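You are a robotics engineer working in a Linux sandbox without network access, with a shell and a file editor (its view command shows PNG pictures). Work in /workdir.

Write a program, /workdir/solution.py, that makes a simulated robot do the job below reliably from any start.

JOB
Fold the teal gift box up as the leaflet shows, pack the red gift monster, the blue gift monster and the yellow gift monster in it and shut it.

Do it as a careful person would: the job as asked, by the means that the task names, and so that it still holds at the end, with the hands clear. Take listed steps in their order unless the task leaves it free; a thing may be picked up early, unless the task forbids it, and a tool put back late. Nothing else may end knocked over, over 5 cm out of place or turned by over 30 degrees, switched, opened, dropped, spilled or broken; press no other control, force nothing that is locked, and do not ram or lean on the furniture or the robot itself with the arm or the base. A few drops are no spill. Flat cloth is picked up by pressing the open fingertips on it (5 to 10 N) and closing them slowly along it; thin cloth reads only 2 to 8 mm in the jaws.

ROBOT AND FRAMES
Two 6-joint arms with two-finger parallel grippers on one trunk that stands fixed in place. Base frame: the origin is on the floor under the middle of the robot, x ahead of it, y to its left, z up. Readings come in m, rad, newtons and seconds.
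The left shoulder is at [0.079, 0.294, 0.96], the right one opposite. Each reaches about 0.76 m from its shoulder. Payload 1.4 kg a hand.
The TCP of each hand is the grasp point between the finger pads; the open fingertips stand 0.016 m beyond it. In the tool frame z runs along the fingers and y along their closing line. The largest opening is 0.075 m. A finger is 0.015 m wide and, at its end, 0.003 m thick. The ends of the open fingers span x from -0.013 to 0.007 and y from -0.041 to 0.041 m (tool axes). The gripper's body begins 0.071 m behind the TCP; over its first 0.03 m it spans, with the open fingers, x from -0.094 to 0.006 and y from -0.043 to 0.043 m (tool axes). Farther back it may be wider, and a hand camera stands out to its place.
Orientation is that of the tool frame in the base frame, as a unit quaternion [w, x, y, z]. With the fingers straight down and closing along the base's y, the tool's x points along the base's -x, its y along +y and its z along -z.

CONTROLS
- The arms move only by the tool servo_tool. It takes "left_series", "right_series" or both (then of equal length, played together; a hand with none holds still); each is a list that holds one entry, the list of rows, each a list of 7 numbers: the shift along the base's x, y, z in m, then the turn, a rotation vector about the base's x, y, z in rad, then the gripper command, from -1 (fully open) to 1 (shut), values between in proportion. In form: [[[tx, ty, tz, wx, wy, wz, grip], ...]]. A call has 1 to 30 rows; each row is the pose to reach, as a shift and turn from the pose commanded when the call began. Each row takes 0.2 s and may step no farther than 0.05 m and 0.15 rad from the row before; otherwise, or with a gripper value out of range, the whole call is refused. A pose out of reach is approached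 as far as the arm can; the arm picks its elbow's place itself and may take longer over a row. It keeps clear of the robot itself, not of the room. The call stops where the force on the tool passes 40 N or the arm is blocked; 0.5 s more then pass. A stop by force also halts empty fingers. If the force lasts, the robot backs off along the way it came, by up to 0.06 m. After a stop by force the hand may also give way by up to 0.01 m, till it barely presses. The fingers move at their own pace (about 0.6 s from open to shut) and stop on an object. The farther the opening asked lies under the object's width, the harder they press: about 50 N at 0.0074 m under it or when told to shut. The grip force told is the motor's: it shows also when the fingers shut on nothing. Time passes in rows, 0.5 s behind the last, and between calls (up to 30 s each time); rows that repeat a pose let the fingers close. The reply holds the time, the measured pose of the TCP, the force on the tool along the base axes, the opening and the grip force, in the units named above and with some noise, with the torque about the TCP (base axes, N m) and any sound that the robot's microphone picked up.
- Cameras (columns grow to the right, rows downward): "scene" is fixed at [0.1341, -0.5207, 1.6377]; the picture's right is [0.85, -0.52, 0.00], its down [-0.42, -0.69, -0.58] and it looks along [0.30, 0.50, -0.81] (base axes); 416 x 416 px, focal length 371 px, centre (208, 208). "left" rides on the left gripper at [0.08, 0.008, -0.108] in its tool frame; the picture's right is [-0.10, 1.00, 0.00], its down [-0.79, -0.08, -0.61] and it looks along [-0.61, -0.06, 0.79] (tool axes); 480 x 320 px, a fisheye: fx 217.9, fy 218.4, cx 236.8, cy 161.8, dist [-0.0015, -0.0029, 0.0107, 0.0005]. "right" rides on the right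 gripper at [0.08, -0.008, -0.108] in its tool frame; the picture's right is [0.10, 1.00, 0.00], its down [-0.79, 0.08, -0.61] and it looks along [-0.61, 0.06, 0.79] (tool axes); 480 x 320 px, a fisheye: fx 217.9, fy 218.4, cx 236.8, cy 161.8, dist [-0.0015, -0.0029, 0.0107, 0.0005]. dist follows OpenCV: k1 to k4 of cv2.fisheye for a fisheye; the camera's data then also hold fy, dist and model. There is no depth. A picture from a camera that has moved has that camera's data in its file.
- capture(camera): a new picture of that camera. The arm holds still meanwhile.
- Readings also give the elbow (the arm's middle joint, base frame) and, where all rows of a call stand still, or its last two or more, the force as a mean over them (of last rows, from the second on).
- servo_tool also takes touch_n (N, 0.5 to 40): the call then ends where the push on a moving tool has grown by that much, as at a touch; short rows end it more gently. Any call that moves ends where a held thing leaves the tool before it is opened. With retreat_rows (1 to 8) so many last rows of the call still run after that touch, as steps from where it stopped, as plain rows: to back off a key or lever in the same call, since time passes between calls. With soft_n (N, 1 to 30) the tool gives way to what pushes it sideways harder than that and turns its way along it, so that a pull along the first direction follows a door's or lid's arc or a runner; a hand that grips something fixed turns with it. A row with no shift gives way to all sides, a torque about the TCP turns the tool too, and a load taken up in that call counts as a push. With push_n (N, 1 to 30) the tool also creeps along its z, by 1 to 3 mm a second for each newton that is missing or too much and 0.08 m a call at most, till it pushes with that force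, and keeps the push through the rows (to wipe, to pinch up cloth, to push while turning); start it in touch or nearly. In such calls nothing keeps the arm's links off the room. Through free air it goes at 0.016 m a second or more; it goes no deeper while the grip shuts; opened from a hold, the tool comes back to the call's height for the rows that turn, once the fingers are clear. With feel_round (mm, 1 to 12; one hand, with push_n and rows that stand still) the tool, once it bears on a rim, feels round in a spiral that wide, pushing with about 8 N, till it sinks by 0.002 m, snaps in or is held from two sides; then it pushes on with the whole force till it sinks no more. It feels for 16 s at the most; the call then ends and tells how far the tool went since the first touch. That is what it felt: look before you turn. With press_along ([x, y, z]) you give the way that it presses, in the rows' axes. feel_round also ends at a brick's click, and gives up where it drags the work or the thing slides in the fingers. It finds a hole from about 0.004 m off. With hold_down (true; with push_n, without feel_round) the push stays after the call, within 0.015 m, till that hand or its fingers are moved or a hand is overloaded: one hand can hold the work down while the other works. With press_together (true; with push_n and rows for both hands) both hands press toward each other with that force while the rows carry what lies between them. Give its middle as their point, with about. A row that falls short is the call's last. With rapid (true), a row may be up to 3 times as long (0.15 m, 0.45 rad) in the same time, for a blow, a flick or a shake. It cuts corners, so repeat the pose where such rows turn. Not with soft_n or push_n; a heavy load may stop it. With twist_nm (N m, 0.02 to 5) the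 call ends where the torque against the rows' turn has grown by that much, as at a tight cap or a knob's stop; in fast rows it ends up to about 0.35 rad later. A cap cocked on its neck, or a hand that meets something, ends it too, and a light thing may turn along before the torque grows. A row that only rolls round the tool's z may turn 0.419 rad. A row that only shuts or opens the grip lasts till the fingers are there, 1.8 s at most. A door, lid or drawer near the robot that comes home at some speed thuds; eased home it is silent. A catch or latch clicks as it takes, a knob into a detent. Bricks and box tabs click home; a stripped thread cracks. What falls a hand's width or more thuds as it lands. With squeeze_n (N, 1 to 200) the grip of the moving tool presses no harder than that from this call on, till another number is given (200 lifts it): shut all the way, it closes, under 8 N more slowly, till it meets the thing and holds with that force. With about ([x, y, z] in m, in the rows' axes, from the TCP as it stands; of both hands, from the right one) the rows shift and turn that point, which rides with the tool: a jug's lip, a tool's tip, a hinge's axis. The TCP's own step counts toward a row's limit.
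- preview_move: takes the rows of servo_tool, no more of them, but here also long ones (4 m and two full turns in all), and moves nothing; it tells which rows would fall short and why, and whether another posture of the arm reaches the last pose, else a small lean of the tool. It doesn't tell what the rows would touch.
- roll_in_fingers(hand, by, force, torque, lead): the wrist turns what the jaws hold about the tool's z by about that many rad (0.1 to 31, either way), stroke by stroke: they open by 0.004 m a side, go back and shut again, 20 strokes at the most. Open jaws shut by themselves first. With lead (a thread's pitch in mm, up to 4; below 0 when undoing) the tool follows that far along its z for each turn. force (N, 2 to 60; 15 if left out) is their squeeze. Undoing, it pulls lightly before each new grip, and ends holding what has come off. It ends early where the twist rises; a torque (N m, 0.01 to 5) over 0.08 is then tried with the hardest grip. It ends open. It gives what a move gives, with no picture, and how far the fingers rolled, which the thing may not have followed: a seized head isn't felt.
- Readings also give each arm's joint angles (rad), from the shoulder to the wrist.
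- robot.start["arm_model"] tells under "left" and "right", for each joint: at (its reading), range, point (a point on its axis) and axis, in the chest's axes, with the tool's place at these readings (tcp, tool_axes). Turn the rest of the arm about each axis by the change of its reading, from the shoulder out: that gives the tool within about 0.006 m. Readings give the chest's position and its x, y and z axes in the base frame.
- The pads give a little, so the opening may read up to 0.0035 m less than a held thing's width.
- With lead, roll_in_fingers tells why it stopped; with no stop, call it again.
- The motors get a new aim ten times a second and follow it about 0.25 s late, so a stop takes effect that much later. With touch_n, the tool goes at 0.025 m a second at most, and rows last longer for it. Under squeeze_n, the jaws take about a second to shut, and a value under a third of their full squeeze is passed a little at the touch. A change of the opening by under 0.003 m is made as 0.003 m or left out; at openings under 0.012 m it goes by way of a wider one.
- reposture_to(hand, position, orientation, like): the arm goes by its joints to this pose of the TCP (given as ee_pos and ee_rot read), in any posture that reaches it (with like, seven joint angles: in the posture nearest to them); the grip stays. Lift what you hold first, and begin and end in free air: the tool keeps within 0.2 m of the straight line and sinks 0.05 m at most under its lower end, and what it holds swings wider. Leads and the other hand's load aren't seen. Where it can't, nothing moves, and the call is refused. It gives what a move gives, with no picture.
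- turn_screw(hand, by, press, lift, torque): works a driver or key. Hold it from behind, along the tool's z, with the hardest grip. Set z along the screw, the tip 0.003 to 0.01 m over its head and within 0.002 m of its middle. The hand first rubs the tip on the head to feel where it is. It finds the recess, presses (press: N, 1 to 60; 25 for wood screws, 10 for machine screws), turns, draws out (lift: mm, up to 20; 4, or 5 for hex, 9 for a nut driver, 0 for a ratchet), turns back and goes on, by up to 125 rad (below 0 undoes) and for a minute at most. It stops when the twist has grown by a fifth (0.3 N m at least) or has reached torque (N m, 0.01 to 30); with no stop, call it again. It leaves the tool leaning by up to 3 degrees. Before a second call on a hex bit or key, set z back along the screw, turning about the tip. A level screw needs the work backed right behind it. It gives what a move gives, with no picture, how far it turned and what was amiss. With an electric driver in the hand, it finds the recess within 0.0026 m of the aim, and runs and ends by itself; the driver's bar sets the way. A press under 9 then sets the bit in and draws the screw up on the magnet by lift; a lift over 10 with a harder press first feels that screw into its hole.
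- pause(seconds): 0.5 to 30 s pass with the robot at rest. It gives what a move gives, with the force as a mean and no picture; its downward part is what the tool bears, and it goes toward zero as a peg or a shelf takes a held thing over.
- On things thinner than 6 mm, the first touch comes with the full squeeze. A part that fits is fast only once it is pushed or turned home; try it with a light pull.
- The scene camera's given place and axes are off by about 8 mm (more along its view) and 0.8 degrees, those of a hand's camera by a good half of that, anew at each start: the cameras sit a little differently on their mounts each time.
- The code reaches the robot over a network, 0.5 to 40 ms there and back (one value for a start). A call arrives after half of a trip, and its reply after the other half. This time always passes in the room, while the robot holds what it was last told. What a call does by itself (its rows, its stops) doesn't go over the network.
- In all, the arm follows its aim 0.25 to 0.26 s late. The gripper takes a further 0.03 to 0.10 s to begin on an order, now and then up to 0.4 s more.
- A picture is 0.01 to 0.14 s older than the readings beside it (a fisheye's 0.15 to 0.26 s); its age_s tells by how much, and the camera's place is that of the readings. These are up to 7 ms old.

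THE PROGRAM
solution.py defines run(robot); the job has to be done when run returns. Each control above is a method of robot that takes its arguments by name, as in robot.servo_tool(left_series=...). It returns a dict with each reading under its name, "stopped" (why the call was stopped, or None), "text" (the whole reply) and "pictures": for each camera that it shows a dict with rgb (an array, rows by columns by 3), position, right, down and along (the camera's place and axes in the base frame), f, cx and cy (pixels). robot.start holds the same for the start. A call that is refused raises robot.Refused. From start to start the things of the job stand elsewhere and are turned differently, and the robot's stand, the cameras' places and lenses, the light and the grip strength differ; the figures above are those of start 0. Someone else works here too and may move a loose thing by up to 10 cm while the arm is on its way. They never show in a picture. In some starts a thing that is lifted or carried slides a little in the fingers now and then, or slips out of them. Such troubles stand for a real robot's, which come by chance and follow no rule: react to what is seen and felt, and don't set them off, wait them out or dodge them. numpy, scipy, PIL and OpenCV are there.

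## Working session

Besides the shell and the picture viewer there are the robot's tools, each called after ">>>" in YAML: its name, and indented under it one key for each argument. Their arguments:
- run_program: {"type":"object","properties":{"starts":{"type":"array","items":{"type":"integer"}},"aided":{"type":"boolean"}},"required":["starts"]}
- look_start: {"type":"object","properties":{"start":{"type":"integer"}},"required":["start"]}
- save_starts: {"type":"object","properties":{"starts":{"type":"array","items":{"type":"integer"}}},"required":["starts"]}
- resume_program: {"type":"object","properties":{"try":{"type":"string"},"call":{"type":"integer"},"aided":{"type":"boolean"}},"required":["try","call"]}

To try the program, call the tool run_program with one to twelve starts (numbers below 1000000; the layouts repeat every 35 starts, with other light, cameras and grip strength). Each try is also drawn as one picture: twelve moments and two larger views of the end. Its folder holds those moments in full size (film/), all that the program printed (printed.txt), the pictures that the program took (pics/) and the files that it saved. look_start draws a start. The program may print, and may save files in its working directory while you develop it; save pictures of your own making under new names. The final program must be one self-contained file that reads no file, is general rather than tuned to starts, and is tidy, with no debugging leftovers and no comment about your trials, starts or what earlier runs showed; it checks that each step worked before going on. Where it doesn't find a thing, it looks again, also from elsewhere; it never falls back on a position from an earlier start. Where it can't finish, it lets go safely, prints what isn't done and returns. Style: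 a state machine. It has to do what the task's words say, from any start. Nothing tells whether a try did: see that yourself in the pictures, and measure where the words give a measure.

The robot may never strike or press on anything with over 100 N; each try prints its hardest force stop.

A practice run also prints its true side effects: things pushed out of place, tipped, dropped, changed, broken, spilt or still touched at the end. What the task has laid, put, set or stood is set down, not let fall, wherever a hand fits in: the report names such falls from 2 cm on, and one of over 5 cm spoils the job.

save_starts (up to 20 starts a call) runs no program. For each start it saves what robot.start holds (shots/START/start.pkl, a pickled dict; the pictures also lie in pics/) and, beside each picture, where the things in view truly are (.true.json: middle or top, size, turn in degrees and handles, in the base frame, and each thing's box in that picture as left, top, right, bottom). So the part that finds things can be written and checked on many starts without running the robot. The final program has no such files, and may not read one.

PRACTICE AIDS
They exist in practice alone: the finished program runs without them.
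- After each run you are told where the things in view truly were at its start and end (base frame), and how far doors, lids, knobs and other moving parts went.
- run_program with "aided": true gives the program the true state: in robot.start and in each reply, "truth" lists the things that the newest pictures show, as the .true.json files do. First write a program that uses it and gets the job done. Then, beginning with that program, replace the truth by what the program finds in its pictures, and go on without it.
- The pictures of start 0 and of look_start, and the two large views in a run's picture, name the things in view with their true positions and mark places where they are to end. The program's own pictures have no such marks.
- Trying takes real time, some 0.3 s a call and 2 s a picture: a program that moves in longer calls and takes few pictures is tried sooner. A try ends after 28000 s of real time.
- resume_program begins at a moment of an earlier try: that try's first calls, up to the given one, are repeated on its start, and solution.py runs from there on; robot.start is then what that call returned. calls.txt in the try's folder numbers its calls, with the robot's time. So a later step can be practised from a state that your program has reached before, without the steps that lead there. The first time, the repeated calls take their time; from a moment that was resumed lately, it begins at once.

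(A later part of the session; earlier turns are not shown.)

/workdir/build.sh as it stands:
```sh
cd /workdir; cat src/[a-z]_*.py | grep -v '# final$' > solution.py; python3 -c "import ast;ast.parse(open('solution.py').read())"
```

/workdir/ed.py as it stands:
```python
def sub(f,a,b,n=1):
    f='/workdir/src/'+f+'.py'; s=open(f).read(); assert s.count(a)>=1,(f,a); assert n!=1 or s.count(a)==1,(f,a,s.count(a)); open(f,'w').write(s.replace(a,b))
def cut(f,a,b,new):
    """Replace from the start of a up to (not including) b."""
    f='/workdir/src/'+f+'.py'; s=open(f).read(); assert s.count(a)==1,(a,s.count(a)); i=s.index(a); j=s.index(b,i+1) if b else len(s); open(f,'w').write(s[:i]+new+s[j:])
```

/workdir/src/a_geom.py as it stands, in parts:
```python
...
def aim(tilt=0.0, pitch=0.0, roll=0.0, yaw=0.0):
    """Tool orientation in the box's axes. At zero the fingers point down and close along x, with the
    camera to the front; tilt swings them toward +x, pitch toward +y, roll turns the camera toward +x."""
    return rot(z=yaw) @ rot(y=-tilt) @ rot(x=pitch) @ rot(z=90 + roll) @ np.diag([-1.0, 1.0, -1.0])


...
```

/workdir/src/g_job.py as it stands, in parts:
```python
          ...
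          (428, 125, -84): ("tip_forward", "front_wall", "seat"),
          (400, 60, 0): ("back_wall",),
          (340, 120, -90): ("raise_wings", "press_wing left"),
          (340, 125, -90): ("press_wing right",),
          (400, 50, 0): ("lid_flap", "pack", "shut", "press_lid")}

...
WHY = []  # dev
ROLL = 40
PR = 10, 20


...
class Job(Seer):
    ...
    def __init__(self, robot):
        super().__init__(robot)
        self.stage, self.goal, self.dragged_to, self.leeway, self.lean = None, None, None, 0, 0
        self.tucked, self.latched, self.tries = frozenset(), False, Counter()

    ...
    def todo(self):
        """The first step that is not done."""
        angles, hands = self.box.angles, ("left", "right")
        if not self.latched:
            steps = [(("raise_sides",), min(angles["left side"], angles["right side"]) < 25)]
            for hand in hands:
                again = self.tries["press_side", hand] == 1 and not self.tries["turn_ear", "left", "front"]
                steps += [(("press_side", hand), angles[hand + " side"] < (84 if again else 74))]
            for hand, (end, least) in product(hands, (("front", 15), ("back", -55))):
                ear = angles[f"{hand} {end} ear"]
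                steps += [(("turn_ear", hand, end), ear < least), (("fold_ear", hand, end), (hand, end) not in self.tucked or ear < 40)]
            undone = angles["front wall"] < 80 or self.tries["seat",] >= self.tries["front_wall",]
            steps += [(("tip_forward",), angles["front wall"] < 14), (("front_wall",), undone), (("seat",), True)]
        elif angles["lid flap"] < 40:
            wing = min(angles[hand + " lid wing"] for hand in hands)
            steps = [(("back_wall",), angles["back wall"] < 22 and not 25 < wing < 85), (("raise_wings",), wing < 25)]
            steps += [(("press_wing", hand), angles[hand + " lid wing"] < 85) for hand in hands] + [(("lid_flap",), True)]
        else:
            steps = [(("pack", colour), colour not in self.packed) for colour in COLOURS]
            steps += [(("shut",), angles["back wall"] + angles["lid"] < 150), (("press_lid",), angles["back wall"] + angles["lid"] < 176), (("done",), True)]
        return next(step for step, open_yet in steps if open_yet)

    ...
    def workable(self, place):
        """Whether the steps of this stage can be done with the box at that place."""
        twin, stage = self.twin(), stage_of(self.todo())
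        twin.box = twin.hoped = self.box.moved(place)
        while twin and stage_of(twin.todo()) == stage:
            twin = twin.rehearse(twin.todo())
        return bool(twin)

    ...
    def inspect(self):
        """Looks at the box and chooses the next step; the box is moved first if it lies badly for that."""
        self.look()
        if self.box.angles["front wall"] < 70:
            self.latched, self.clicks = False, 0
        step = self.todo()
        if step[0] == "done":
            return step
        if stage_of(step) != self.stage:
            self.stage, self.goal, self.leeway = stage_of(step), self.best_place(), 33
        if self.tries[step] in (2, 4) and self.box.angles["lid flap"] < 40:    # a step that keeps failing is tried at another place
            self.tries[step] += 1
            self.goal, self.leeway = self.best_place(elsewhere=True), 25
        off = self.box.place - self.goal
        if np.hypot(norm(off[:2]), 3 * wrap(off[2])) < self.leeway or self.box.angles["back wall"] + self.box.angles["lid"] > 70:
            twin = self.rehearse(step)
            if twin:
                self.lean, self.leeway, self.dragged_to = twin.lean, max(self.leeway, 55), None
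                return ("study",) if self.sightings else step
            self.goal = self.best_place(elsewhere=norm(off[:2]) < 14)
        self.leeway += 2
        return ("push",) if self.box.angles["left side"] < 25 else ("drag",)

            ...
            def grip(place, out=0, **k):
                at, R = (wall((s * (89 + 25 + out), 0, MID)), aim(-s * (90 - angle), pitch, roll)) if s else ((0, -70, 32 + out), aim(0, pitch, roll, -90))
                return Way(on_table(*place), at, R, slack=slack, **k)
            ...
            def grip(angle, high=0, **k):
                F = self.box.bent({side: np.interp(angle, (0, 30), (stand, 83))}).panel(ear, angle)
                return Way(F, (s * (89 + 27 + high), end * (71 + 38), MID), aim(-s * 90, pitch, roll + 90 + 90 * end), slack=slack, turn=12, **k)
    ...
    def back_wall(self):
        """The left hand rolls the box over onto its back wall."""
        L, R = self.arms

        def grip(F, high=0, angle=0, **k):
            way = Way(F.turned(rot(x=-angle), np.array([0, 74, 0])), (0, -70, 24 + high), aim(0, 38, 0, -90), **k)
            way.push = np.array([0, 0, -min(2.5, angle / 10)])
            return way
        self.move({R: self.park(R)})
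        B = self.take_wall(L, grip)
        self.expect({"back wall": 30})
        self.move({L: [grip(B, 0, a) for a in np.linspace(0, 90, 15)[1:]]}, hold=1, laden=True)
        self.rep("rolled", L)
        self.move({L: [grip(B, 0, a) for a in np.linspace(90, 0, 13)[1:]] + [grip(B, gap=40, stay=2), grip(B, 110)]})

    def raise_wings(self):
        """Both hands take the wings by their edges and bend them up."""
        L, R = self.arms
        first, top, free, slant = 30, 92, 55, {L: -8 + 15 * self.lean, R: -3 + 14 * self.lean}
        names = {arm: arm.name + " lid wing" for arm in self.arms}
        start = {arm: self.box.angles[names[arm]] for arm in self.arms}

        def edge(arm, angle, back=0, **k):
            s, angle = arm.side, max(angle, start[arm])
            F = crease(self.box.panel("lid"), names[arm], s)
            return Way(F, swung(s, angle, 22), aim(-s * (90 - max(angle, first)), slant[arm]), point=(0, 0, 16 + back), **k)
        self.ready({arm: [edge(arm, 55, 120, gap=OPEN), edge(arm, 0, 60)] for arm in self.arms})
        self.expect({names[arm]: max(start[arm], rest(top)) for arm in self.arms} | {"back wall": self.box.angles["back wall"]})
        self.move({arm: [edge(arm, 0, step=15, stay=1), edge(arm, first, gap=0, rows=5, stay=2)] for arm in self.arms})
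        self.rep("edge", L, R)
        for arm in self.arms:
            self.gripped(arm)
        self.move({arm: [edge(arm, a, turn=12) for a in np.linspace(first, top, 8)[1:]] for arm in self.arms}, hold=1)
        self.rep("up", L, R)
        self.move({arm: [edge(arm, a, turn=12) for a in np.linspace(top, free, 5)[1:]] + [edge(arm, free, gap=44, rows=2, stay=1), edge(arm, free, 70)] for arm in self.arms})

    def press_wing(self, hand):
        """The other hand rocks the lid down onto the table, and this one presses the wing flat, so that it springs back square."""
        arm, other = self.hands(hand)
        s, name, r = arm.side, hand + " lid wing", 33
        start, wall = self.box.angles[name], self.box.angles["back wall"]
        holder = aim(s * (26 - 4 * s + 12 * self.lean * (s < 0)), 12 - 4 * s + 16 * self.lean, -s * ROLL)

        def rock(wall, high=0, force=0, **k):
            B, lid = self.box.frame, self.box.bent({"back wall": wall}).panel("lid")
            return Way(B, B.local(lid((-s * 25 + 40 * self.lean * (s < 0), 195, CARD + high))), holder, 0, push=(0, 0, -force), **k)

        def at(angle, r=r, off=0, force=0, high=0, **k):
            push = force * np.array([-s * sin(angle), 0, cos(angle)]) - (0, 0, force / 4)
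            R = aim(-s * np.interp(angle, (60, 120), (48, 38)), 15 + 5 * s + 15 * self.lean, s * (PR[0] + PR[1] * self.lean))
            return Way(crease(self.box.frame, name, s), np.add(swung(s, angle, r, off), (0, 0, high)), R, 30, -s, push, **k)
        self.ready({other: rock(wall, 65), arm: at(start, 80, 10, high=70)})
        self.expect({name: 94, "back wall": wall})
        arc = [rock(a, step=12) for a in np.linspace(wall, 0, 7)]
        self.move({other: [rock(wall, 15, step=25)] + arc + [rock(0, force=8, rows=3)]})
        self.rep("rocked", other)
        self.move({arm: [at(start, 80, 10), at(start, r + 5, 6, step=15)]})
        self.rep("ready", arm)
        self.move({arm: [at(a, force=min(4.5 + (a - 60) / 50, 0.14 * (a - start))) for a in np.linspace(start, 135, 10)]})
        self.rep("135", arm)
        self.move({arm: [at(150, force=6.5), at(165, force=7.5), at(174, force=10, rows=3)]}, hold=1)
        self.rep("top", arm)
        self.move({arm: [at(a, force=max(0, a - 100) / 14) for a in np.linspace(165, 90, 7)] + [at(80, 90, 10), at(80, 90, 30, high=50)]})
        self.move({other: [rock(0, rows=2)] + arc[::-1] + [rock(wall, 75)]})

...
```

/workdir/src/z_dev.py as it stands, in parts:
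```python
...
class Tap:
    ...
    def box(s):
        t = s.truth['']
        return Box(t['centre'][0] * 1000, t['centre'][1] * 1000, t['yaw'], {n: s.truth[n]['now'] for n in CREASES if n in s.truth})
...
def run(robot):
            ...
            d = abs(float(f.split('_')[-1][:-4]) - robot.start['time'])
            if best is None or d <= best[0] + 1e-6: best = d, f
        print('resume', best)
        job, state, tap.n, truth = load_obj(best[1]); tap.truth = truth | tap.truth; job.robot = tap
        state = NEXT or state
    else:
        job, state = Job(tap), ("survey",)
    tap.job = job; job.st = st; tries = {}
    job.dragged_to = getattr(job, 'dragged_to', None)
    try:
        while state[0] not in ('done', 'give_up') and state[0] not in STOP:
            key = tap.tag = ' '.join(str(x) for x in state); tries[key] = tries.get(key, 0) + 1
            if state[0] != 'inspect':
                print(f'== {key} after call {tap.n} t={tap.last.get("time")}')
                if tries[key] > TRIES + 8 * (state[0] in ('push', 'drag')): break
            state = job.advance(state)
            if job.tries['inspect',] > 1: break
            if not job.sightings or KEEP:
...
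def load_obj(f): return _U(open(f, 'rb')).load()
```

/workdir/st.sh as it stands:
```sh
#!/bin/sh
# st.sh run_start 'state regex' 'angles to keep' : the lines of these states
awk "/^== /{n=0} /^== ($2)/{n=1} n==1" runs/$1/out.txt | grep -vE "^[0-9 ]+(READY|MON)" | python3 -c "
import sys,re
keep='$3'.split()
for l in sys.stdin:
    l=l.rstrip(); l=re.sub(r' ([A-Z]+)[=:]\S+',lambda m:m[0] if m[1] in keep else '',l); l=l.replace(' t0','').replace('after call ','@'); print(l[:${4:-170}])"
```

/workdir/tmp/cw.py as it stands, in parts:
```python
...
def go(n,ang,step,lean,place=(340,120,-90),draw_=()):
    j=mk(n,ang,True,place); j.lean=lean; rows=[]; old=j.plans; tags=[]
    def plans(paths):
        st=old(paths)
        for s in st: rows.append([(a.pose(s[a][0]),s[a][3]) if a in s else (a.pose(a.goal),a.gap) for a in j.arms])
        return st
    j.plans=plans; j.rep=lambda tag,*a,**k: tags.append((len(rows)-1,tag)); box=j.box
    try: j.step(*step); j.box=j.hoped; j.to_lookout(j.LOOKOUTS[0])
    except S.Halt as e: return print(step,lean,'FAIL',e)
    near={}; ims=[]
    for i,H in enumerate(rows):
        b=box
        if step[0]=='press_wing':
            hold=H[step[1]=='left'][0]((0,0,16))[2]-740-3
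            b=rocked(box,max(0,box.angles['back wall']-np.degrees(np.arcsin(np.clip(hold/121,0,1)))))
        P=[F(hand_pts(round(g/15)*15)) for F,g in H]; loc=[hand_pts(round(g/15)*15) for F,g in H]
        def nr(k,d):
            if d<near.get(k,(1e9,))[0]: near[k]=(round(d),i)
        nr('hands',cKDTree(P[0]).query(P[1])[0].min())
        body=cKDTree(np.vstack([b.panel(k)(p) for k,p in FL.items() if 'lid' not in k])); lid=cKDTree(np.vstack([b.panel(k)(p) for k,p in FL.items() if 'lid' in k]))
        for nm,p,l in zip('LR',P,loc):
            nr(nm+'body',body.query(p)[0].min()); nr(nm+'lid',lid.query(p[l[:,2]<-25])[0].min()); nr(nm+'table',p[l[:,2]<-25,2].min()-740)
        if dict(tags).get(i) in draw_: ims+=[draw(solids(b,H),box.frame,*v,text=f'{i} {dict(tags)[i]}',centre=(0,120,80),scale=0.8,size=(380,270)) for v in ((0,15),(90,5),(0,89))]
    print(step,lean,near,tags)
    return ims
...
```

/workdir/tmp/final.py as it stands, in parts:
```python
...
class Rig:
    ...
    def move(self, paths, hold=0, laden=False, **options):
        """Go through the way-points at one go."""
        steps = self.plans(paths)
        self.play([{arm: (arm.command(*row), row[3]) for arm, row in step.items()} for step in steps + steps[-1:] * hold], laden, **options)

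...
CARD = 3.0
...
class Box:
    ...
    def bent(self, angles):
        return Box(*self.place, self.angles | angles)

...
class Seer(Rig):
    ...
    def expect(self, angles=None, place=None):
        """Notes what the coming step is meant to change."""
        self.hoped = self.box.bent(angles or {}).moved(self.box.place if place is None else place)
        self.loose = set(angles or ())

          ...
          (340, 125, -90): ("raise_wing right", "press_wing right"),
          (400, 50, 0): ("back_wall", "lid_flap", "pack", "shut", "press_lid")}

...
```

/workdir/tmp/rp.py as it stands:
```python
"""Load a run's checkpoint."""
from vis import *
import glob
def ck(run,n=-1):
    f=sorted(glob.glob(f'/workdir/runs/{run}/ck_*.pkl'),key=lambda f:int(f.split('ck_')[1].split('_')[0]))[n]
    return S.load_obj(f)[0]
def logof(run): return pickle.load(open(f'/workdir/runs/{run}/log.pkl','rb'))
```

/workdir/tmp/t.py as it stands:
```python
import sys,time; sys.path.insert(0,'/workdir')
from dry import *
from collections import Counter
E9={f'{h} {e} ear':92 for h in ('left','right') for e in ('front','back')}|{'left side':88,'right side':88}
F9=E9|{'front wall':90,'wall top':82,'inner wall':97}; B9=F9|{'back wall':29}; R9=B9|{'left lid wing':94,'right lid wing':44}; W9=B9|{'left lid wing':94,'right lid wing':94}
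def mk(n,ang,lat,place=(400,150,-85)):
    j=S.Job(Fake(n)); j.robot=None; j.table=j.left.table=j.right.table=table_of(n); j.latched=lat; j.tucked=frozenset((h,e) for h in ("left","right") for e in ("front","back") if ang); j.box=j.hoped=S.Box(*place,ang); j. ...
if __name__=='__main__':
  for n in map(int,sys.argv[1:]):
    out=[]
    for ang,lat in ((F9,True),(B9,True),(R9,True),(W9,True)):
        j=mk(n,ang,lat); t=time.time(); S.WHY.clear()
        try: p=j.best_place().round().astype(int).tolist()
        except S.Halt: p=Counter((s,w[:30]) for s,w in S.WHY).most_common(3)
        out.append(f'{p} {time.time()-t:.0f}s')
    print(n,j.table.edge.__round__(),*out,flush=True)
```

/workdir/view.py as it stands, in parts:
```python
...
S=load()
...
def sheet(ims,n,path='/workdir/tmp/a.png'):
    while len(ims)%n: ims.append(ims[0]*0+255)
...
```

```bash
cd /workdir; python3 - <<'E'
from ed import *
sub('g_job','15 + 5 * s + 15 * self.lean, s * (PR[0] + PR[1] * self.lean))\n','15 + 5 * s + 14 * self.lean, -s * (20 + 10 * self.lean))\n')
sub('g_job','ROLL = 40\nPR = 10, 20\n','')
sub('g_job','aim(s * (26 - 4 * s + 12 * self.lean * (s < 0)), 12 - 4 * s + 16 * self.lean, -s * ROLL)','aim(19 * s - 3, 18 - 4 * s + 10 * self.lean, 10 * s - 5)')
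sub('g_job','(-s * 25 + 40 * self.lean * (s < 0), 195, CARD + high)','(6 - 24 * s, 185, CARD + high)')
E
sh build.sh; cd tmp; sed -i 's/hold\/121/hold\/111/' cw.py; cat > cw2.py <<'E'
from cw import *
ims=[]
for lean in 0,0.5,1:
    ims+=go(6,B9,('raise_wings',),lean,(340,140,-90),('edge',)*(lean==0))
    ims+=go(6,B9|{'left lid wing':44,'right lid wing':44},('press_wing','left'),lean,(340,140,-90),('top',)*(lean==0)); ims+=go(6,R9,('press_wing','right'),lean,(340,140,-90),('top',)*(lean==1))
sheet(ims,3)
E
python3 cw2.py 2>&1 | sed "s/np.float64//g; s/'//g; s/\[.*rocked.*//" | cut -c1-200; (python3 t.py $(seq 0 2 34) > /tmp/ta.txt & python3 t.py $(seq 1 2 34) > /tmp/tb.txt; wait); sort -n /tmp/ta.txt /tmp/tb.txt | cut -c1-220
```

```text
(raise_wings,) 0 FAIL the right hand cannot reach [508.  57. 837.]
Traceback (most recent call last):
  File "/workdir/tmp/cw2.py", line 4, in <module>
    ims+=go(6,B9,(raise_wings,),lean,(340,140,-90),(edge,)*(lean==0))
TypeError: NoneType object is not iterable
0 335 [445, 80, 0] 1s [((('raise_wings',), 'the right hand cannot reach [5'), 142), ((('raise_wings',), 'the right hand cannot reach [6'), 47), ((('raise_wings',), 'the right arm would come too n'), 43)] 14s [370, 175, -
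1 166 [400, 65, 0] 1s [340, 125, -90] 1s [340, 130, -90] 1s [415, 55, 0] 2s
2 155 [400, 65, 0] 1s [340, 125, -90] 1s [340, 130, -90] 1s [415, 55, 0] 2s
3 190 [400, 65, 0] 1s [340, 125, -90] 1s [340, 130, -90] 1s [415, 55, 0] 2s
4 185 [400, 65, 0] 1s [340, 125, -90] 1s [340, 130, -90] 1s [415, 55, 0] 2s
5 190 [400, 80, 0] 1s [340, 140, -90] 5s [340, 130, -90] 1s [415, 85, 0] 5s
6 250 [400, 65, 0] 1s [340, 125, -90] 1s [340, 130, -90] 1s [415, 55, 0] 2s
7 325 [430, 65, 0] 2s [370, 125, -90] 11s [370, 130, -90] 2s [430, 55, 0] 5s
8 190 [400, 65, 0] 1s [340, 125, -90] 1s [340, 130, -90] 1s [415, 55, 0] 2s
9 155 [400, 65, 0] 1s [340, 125, -90] 1s [340, 130, -90] 1s [415, 55, 0] 2s
10 190 [400, 65, 0] 1s [340, 125, -90] 1s [340, 130, -90] 1s [415, 55, 0] 2s
11 190 [400, 65, 0] 1s [340, 125, -90] 1s [340, 130, -90] 1s [415, 55, 0] 2s
12 190 [400, 65, 0] 1s [340, 140, -90] 5s [340, 130, -90] 1s [415, 55, 0] 2s
13 190 [400, 65, 0] 1s [340, 125, -90] 1s [340, 130, -90] 1s [415, 55, 0] 2s
14 190 [400, 65, 0] 1s [340, 125, -90] 1s [340, 130, -90] 1s [415, 55, 0] 2s
15 180 [400, 65, 0] 1s [340, 125, -90] 1s [340, 130, -90] 1s [415, 55, 0] 2s
16 184 [400, 65, 0] 1s [340, 125, -90] 1s [340, 130, -90] 1s [415, 55, 0] 2s
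17 250 [400, 65, 0] 1s [340, 125, -90] 1s [340, 130, -90] 1s [415, 55, 0] 2s
18 190 [370, 110, -10] 2s [295, 185, -80] 5s [325, 190, -80] 9s [430, 145, -10] 25s
19 190 [400, 80, 0] 1s [325, 140, -80] 8s [340, 145, -80] 4s [415, 85, 0] 2s
20 190 [400, 65, 0] 1s [340, 125, -90] 1s [340, 130, -90] 1s [415, 55, 0] 2s
21 189 [400, 80, 0] 1s [340, 125, -90] 1s [340, 130, -90] 1s [415, 85, 0] 5s
22 172 [400, 65, 0] 1s [340, 125, -90] 1s [340, 130, -90] 1s [415, 55, 0] 2s
23 240 [400, 65, 0] 1s [340, 125, -90] 1s [340, 130, -90] 1s [415, 55, 0] 2s
24 134 [400, 65, 0] 1s [340, 125, -90] 1s [340, 130, -90] 1s [415, 55, 0] 2s
25 179 [400, 65, 0] 1s [340, 125, -90] 1s [340, 130, -90] 1s [415, 55, 0] 2s
26 110 [400, 65, 0] 1s [340, 125, -90] 1s [340, 130, -90] 1s [415, 55, 0] 2s
27 250 [400, 95, 0] 1s [340, 125, -90] 1s [340, 130, -90] 1s [415, 85, 0] 2s
28 163 [400, 125, 10] 1s [310, 155, -80] 4s [340, 145, -80] 1s [430, 130, -10] 28s
29 190 [400, 65, 0] 1s [340, 125, -90] 1s [340, 130, -90] 1s [415, 55, 0] 2s
30 176 [400, 65, 0] 1s [340, 125, -90] 1s [340, 130, -90] 1s [415, 40, 0] 4s
31 190 [400, 65, 0] 1s [340, 125, -90] 1s [340, 130, -90] 1s [415, 55, 0] 2s
32 190 [430, 80, 0] 1s [340, 170, -100] 2s [340, 175, -90] 1s [445, 55, 0] 2s
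33 240 [400, 65, 0] 1s [340, 125, -90] 1s [340, 130, -90] 1s [415, 55, 0] 2s
34 176 [400, 65, 0] 1s [340, 125, -90] 1s [340, 130, -90] 1s [415, 55, 0] 2s
```

```bash
cd /workdir; python3 - <<'E'
from ed import *
sub('g_job','first, top, free, slant = 30, 92, 55, {L: -8 + 15 * self.lean, R: -3 + 14 * self.lean}','first, top, free, slant = 32 + 6 * self.lean, 90 - 8 * self.lean, 55, {L: -8 + 15 * self.lean, R: 1 + 17 * self.lean}')
E
sh build.sh; cd tmp; sed -i 's/return print(step,lean,.FAIL.,e)/return print(step,lean,"FAIL",e) or []/' cw.py; python3 cw2.py 2>&1 | sed "s/np.float64//g; s/'//g; s/\[.*rocked.*//" | cut -c1-200; (python3 t.py 0 18 32 5 > /tmp/ta.txt & python3 t.py 7 28 19 12 1 > /tmp/tb.txt; wait); sort -n /tmp/ta.txt /tmp/tb.txt | cut -c1-220
```

```text
(raise_wings,) 0 {hands: (79, 26), Lbody: (75, 21), Llid: (23, 15), Ltable: (45, 10), Rbody: (74, 17), Rlid: (28, 16), Rtable: (42, 12)} [(19, edge), (26, up)]
(press_wing, left) 0 {hands: (61, 39), Lbody: (48, 39), Llid: (5, 39), Ltable: (27, 39), Rbody: (36, 53), Rlid: (26, 10), Rtable: (31, 16)} 
(press_wing, right) 0 {hands: (46, 39), Lbody: (44, 53), Llid: (22, 59), Ltable: (36, 16), Rbody: (29, 39), Rlid: (6, 39), Rtable: (27, 39)} 
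(raise_wings,) 0.5 {hands: (94, 26), Lbody: (74, 16), Llid: (29, 15), Ltable: (45, 10), Rbody: (65, 26), Rlid: (27, 16), Rtable: (41, 11)} [(19, edge), (26, up)]
(press_wing, left) 0.5 {hands: (64, 39), Lbody: (42, 39), Llid: (2, 39), Ltable: (26, 39), Rbody: (33, 53), Rlid: (28, 53), Rtable: (29, 16)} 
(press_wing, right) 0.5 {hands: (49, 39), Lbody: (41, 16), Llid: (26, 59), Ltable: (35, 53), Rbody: (31, 39), Rlid: (2, 39), Rtable: (25, 39)} 
(raise_wings,) 1 {hands: (110, 27), Lbody: (71, 27), Llid: (29, 15), Ltable: (45, 12), Rbody: (42, 27), Rlid: (26, 17), Rtable: (34, 13)} [(20, edge), (27, up)]
(press_wing, left) 1 {hands: (67, 39), Lbody: (41, 39), Llid: (1, 39), Ltable: (25, 39), Rbody: (25, 16), Rlid: (26, 53), Rtable: (27, 53)} 
(press_wing, right) 1 {hands: (48, 39), Lbody: (38, 53), Llid: (27, 59), Ltable: (33, 53), Rbody: (30, 39), Rlid: (2, 39), Rtable: (22, 39)} 
0 335 [445, 80, 0] 1s [385, 170, -90] 13s [370, 175, -90] 13s [460, 100, -10] 8s
1 166 [400, 65, 0] 1s [340, 125, -90] 1s [340, 130, -90] 1s [415, 55, 0] 2s
5 190 [400, 80, 0] 1s [340, 140, -90] 4s [340, 130, -90] 1s [415, 85, 0] 5s
7 325 [430, 65, 0] 2s [370, 140, -90] 6s [370, 130, -90] 2s [430, 55, 0] 5s
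12 190 [400, 65, 0] 1s [340, 125, -90] 1s [340, 130, -90] 1s [415, 55, 0] 2s
18 190 [370, 110, -10] 2s [310, 185, -80] 9s [325, 190, -80] 9s [430, 145, -10] 25s
19 190 [400, 80, 0] 1s [340, 140, -80] 3s [340, 145, -80] 3s [415, 85, 0] 2s
28 163 [400, 125, 10] 1s [325, 155, -80] 2s [340, 145, -80] 1s [430, 130, -10] 28s
32 190 [430, 80, 0] 1s [340, 170, -100] 1s [340, 175, -90] 1s [445, 55, 0] 2s
```

```bash
cd /workdir; sed -i 's/^TRIES, KEEP, STOP, NEXT = .*/TRIES, KEEP, STOP, NEXT = 3, False, ("lid_flap",), ("inspect",)/' src/z_dev.py; sh build.sh
```

```text
(no output)
```

>>> resume_program:
  try: "099_start87"
  call: 214
  aided: true

```text
start 87: the program ran to its end; ended at 487 s after 87 calls; force stops 0; side effects: none; picture: runs/102_start87/film.png
truly, at the start (base frame, m): teal gift box middle [0.428, 0.101, 0.741], turned -87.0 degrees; gift monster middle [0.471, -0.133, 0.76], turned -122.0 degrees; teal gift box inside top [0.43, 0.101, 0.743], turned -87.0 degrees; gift monster middle [0.54, -0.176, 0.759], turned -122.0 degrees; gift monster middle [0.608, -0.218, 0.76], turned -122.0 degrees; teal gift box front wall middle [0.33, 0.095, 0.741], turned to -0.0 degrees (shut 90.0, open 0.0); teal gift box wall top middle [0.302, 0.094, 0.741], turned to -0.0 degrees (shut 90.0, open 0.0); teal gift box inner wall middle [0.275, 0.092, 0.741], turned to -0.0 degrees (shut 90.0, open 0.0); teal gift box left front ear middle [0.322, 0.208, 0.741], turned to -0.0 degrees (shut 90.0, open 0.0); teal gift box right front ear middle [0.335, -0.018, 0.741], turned to -0.0 degrees (shut 90.0, open 0.0); teal gift box left side middle [0.422, 0.214, 0.741], turned to 0.0 degrees (shut 90.0, open 0.0); teal gift box right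 side middle [0.435, -0.013, 0.741], turned to 0.0 degrees (shut 90.0, open 0.0); gift tray middle [0.539, -0.176, 0.745], turned -122.0 degrees; teal gift box back wall middle [0.527, 0.107, 0.741], turned to -0.0 degrees (shut 90.0, open 0.0); teal gift box left back ear middle [0.52, 0.22, 0.741], turned to 0.0 degrees (shut 90.0, open 0.0); teal gift box right back ear middle [0.533, -0.007, 0.741], turned to 0.0 degrees (shut 90.0, open 0.0)
truly, at the end (base frame, m): teal gift box middle [0.45, 0.055, 0.741], turned -1.0 degrees; gift monster middle [0.471, -0.133, 0.76], turned -122.0 degrees; teal gift box inside top [0.45, 0.057, 0.743], turned -1.0 degrees; gift monster middle [0.54, -0.176, 0.759], turned -122.0 degrees; gift monster middle [0.608, -0.218, 0.76], turned -122.0 degrees; teal gift box left lid wing middle [0.37, 0.232, 0.811], turned to 94.6 degrees (shut 90.0, open 0.0); teal gift box lid flap middle [0.455, 0.316, 0.831], turned to 0.2 degrees (shut 90.0, open 0.0); teal gift box wall top middle [0.449, -0.016, 0.791], turned to 84.9 degrees (shut 90.0, open 0.0); teal gift box lid middle [0.453, 0.236, 0.793], turned to -0.9 degrees (shut 90.0, open 0.0); teal gift box front wall middle [0.449, -0.019, 0.766], turned to 89.4 degrees (shut 90.0, open 0.0); teal gift box inner wall middle [0.449, -0.012, 0.767], turned to 94.2 degrees (shut 90.0, open 0.0); teal gift box right lid wing middle [0.536, 0.229, 0.811], turned to 94.5 degrees (shut 90.0, open 0.0); teal gift box left side middle [0.362, 0.057, 0.766], turned to 90.6 degrees (shut 90.0, open 0.0); teal gift box left back ear middle [0.39, 0.127, 0.766], turned to 89.8 degrees (shut 90.0, open 0.0); teal gift box back wall middle [0.452, 0.152, 0.752], turned to 26.4 degrees (shut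 90.0, open 0.0); teal gift box right back ear middle [0.513, 0.125, 0.766], turned to 90.8 degrees (shut 90.0, open 0.0)
truly, parts that move: teal gift box front wall turns from 90 (shut) to 0 (open) degrees: -0 at the start, -0 to 90.7 on the way, 89.4 at the end; teal gift box wall top turns from 90 (shut) to 0 (open) degrees: -0 at the start, -0 to 98.2 on the way, 84.9 at the end; teal gift box inner wall turns from 90 (shut) to 0 (open) degrees: -0 at the start, -0 to 109.8 on the way, 94.2 at the end; teal gift box left front ear turns from 90 (shut) to 0 (open) degrees: -0 at the start, -78.8 to 172 on the way, 89.6 at the end; teal gift box right front ear turns from 90 (shut) to 0 (open) degrees: -0 at the start, -77.4 to 172 on the way, 89.6 at the end; teal gift box left side turns from 90 (shut) to 0 (open) degrees: 0 at the start, -2.8 to 161.1 on the way, 90.6 at the end; teal gift box right side turns from 90 (shut) to 0 (open) degrees: 0 at the start, -0.1 to 160.6 on the way, 90.6 at the end; teal gift box back wall turns from 90 (shut) to 0 (open) degrees: -0 at the start, -2 to 82.1 on the way, 26.4 at the end
```

```bash
cd /workdir; ./st.sh 102_start87 "." "BW LID LLW RLW LF" 190
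```

```text
== drag @218 t=329.8
223 taken (1, 0, 0, 1) -> [400.  65.   0.]: L tip(88 -6 19) err(-0 -5 -7) F(-0 1 2) g2.2 | box [437 105 742] -88
224 dragged: L tip(45 44 23) err(1 -2 -4) F(-1 -0 2) g2.2 | box [393  68 744] -1 t1
229 LOOK [2.1 3.4 0.6] 116856 0 | box [393  68 742] -1
== back_wall @229 t=349.8
234 taken: L tip(-4 -68 18) err(-4 2 -5) F(0 0 0) g8.7 | box [393  71 743] -1 t1
235 rolled: L tip(7 100 146) err(6 1 2) F(-2 1 -2) g8.7 | box [406 158 815] -1 t82 BW=82
240 LOOK [2.5 3.6 1.1] 117921 0 | box [397  66 741] -2 BW=29?
== drag @240 t=370.9
245 taken (1, 0, 0, 1) -> [340. 125. -90.]: L tip(85 2 20) err(-4 2 -7) F(0 0 1) g2.2 | box [394  65 742] -2 BW=29
246 dragged: L tip(-60 -33 25) err(-1 2 -2) F(-0 -0 -2) g2.2 | box [335 125 745] -91 t1 BW=29
251 LOOK [1.1 3.3 0.8] 103437 13 | box [335 125 741] -91 BW=28?
== raise_wings @251 t=391.6
256 edge: L tip(-104 182 74) err(-1 0 1) F(1 -0 -1) g2.2 R tip(106 183 71) err(3 1 -2) F(-1 0 -1) g2.2 | box [334 123 744] -89 t2 BW=26 LLW=30 RLW=34
257 up: L tip(-85 178 78) err(-1 1 -3) F(-0 -1 2) g2.2 R tip(83 178 78) err(-1 1 -3) F(1 -1 3) g2.2 | box [334 124 743] -90 t1 BW=26 LLW=88 RLW=90
262 LOOK [2.2 3.  0.7] 82165 0 | box [325 124 741] -91 BW=25 LLW=43 RLW=45
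== press_wing left @262 t=408.6
267 rocked: R tip(31 179 3) err(1 -6 2) F(-2 2 -12) g0.0 | box [335 125 773] -90 t25 BW=25 LLW=43 RLW=45
268 ready: L tip(-113 201 36) err(-7 -6 -0) F(3 2 -3) g30.1 | box [335 125 773] -90 t25 BW=25 LLW=40 RLW=45
269 135: L tip(-52 200 22) err(-2 -6 -12) F(4 0 -4) g30.1 | box [335 125 773] -90 t25 BW=25 LLW=160 RLW=45
270 top: L tip(-53 201 14) err(-12 -6 0) F(5 2 -13) g29.5 | box [335 125 773] -90 t25 BW=25 LLW=172 RLW=45
276 LOOK [ 2.3  2.7 -0.1] 84195 0 LLW:99/95 | box [327 125 741] -90 BW=25 LLW=95 RLW=45
== press_wing right @276 t=430.6
281 rocked: L tip(-18 176 4) err(0 -9 2) F(1 1 -10) g0.0 | box [335 125 773] -90 t25 BW=25 LLW=95 RLW=45
282 ready: R tip(109 201 30) err(2 -5 -6) F(-0 0 -0) g29.8 | box [335 125 773] -90 t25 BW=25 LLW=95 RLW=45
283 135: R tip(50 205 24) err(-1 -2 -11) F(-3 -1 -4) g29.5 | box [335 125 773] -90 t25 BW=25 LLW=95 RLW=160
284 top: R tip(50 204 14) err(8 -3 -1) F(-4 1 -12) g29.5 | box [335 125 773] -90 t25 BW=25 LLW=95 RLW=172
290 LOOK [0.7 3.7 0.1] 80288 0 LLW:99/95 RLW:99/94 | box [328 125 741] -90 BW=25 LLW=95 RLW=94
== drag @290 t=453.3
295 taken (1, -15, 0, 1) -> [460.  55.   0.]: L tip(87 -5 22) err(-1 -5 -4) F(-0 1 2) g2.2 | box [328 127 742] -90 BW=26 LLW=95? RLW=94
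296 dragged: L tip(75 217 25) err(1 -3 -2) F(-0 0 1) g2.2 | box [450  55 743] -1 t1 BW=26 LLW=95? RLW=94
301 LOOK [3.2 4.4 0.7] 110390 0 LLW:99/95 RLW:99/94 | box [450  55 741] -1 BW=26? LLW=95 RLW=94
== END ('lid_flap',) @301 t=487.1 real=305 cpu=22 box [450  55 741] -1 BW=26? LLW=95 RLW=94
```

```bash
cd /workdir/tmp; cat w2.py; ls ../runs/102_start87 | grep ck_ | tr '\n' ' '; cat > w3.py <<'E'
import sys,glob; sys.path.insert(0,'/workdir')
from view import *
from collections import Counter
job,state,n,truth=S.load_obj(glob.glob('/workdir/runs/102_start87/ck_290_*')[0])
print(job.box.angles['back wall'],job.box.angles['lid'],job.box.angles['lid flap'])
b=job.box
for bw in 22,25,28,31:
    job.box=job.hoped=b.bent({'back wall':bw})
    for p in (400,55,0),(415,55,0),(430,55,0),(445,55,0):
        S.WHY.clear(); print(bw,p,job.workable(np.array(p)),S.WHY[-1:])
E
python3 w3.py
```

```text
from rp import *
for n in sys.argv[2:]:
    f=glob.glob(f'/workdir/runs/{sys.argv[1]}/ck_{n}_*')[0]
    j=S.load_obj(f)[0]; S.WHY.clear()
    print(n,j.box.place,j.goal,j.leeway,j.todo(),j.table.tray,j.table.foot,bool(j.rehearse(j.todo())),S.WHY)
ck_218_329.80.pkl ck_225_345.00.pkl ck_229_349.80.pkl ck_236_367.40.pkl ck_240_370.90.pkl ck_247_387.90.pkl ck_251_391.60.pkl ck_258_405.70.pkl ck_262_408.60.pkl ck_272_427.50.pkl ck_276_430.60.pkl ck_286_450.20.pkl ck_290_453.30.pkl ck_297_482.40.pkl ck_301_487.10.pkl 25.305333848204693 -0.5558389624409689 0.8492842327266408
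22 (400, 55, 0) False [(('lid_flap',), 'the left hand would meet the trunk at [293. 264. 916.]')]
22 (415, 55, 0) False [(('lid_flap',), 'the left hand would meet the trunk at [286. 339. 833.]')]
22 (430, 55, 0) False [(('lid_flap',), 'the left hand would meet the trunk at [301. 339. 833.]')]
22 (445, 55, 0) False [(('lid_flap',), 'the left hand would meet the trunk at [316. 339. 833.]')]
25 (400, 55, 0) False [(('lid_flap',), 'the left hand would meet the trunk at [293. 262. 920.]')]
25 (415, 55, 0) False [(('lid_flap',), 'the left hand would meet the trunk at [286. 334. 844.]')]
25 (430, 55, 0) False [(('lid_flap',), 'the left hand would meet the trunk at [301. 334. 844.]')]
25 (445, 55, 0) False [(('lid_flap',), 'the left hand would meet the trunk at [316. 334. 844.]')]
28 (400, 55, 0) False [(('lid_flap',), 'the left hand would meet the trunk at [293. 260. 924.]')]
28 (415, 55, 0) True []
28 (430, 55, 0) True []
28 (445, 55, 0) True []
31 (400, 55, 0) False [(('lid_flap',), 'the left hand would meet the trunk at [289. 268. 918.]')]
31 (415, 55, 0) True []
31 (430, 55, 0) True []
31 (445, 55, 0) True []
```

```bash
cd /workdir; python3 - <<'E'
from ed import *
sub('g_job','''          (400, 60, 0): ("back_wall",),
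''','')
sub('g_job','(400, 50, 0): ("lid_flap",','(400, 50, 0): ("back_wall", "lid_flap",')
cut('g_job','''            wing = min(angles''','''        else:
            steps = [(("pack"''','''            flat, low = min(angles[hand + " lid wing"] for hand in hands) < 25, angles["back wall"] < 22
            steps = [(("back_wall",), low and flat), (("raise_wings",), flat)] + [(("press_wing", hand), angles[hand + " lid wing"] < 85) for hand in hands]
            steps += [(("back_wall",), low or self.sagged), (("lid_flap",), True)]
''')
sub('g_job','self.tucked, self.latched, self.tries = frozenset(), False, Counter()','self.tucked, self.latched, self.sagged, self.tries = frozenset(), False, False, Counter()')
sub('g_job','''        self.move({L: [grip(B, 0, a) for a in np.linspace(90, 0, 13)[1:]] + [grip(B, gap=40, stay=2), grip(B, 110)]})
''','''        self.sagged = False
        self.move({L: [grip(B, 0, a) for a in np.linspace(90, 0, 13)[1:]] + [grip(B, gap=40, stay=2), grip(B, 110)]})
''')
sub('g_job','''        self.expect({name: 94, "back wall": wall})
''','''        self.expect({name: 94, "back wall": wall})
        self.sagged = True    # the back wall gives way a little to the rocking, and has to be bent again
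''')
sub('g_job','self.tries[step] in (2, 4) and self.box.angles["lid flap"] < 40:','self.tries[step] in (2, 4) and self.box.angles["lid flap"] < 40:')
sub('z_dev',"    job.dragged_to = getattr(job, 'dragged_to', None)\n","    job.sagged = getattr(job, 'sagged', False)\n")
E
sed -i 's/^TRIES, KEEP, STOP, NEXT = .*/TRIES, KEEP, STOP, NEXT = 3, False, (), None/' src/z_dev.py; sh build.sh; cd tmp; sed -i 's/j.latched=lat;/j.latched=lat; j.sagged=ang.get("left lid wing",0)>0;/' t.py; (python3 t.py 0 18 32 > /tmp/ta.txt & python3 t.py 7 28 1 > /tmp/tb.txt; wait); sort -n /tmp/ta.txt /tmp/tb.txt | cut -c1-220
```

```text
0 335 [445, 70, 10] 1s [385, 170, -90] 13s [370, 175, -90] 14s [460, 100, -10] 12s
1 166 [400, 55, 0] 1s [340, 125, -90] 1s [340, 130, -90] 1s [400, 55, -10] 6s
7 325 [430, 55, 0] 1s [370, 140, -90] 6s [370, 130, -90] 2s [430, 55, 0] 6s
18 190 [385, 115, 0] 1s [310, 185, -80] 10s [325, 190, -80] 10s [400, 130, -10] 11s
28 163 [400, 130, 0] 1s [325, 155, -80] 2s [340, 145, -80] 1s [415, 130, -10] 46s
32 190 [430, 55, 10] 1s [340, 170, -100] 1s [340, 175, -90] 1s [445, 55, 0] 3s
```

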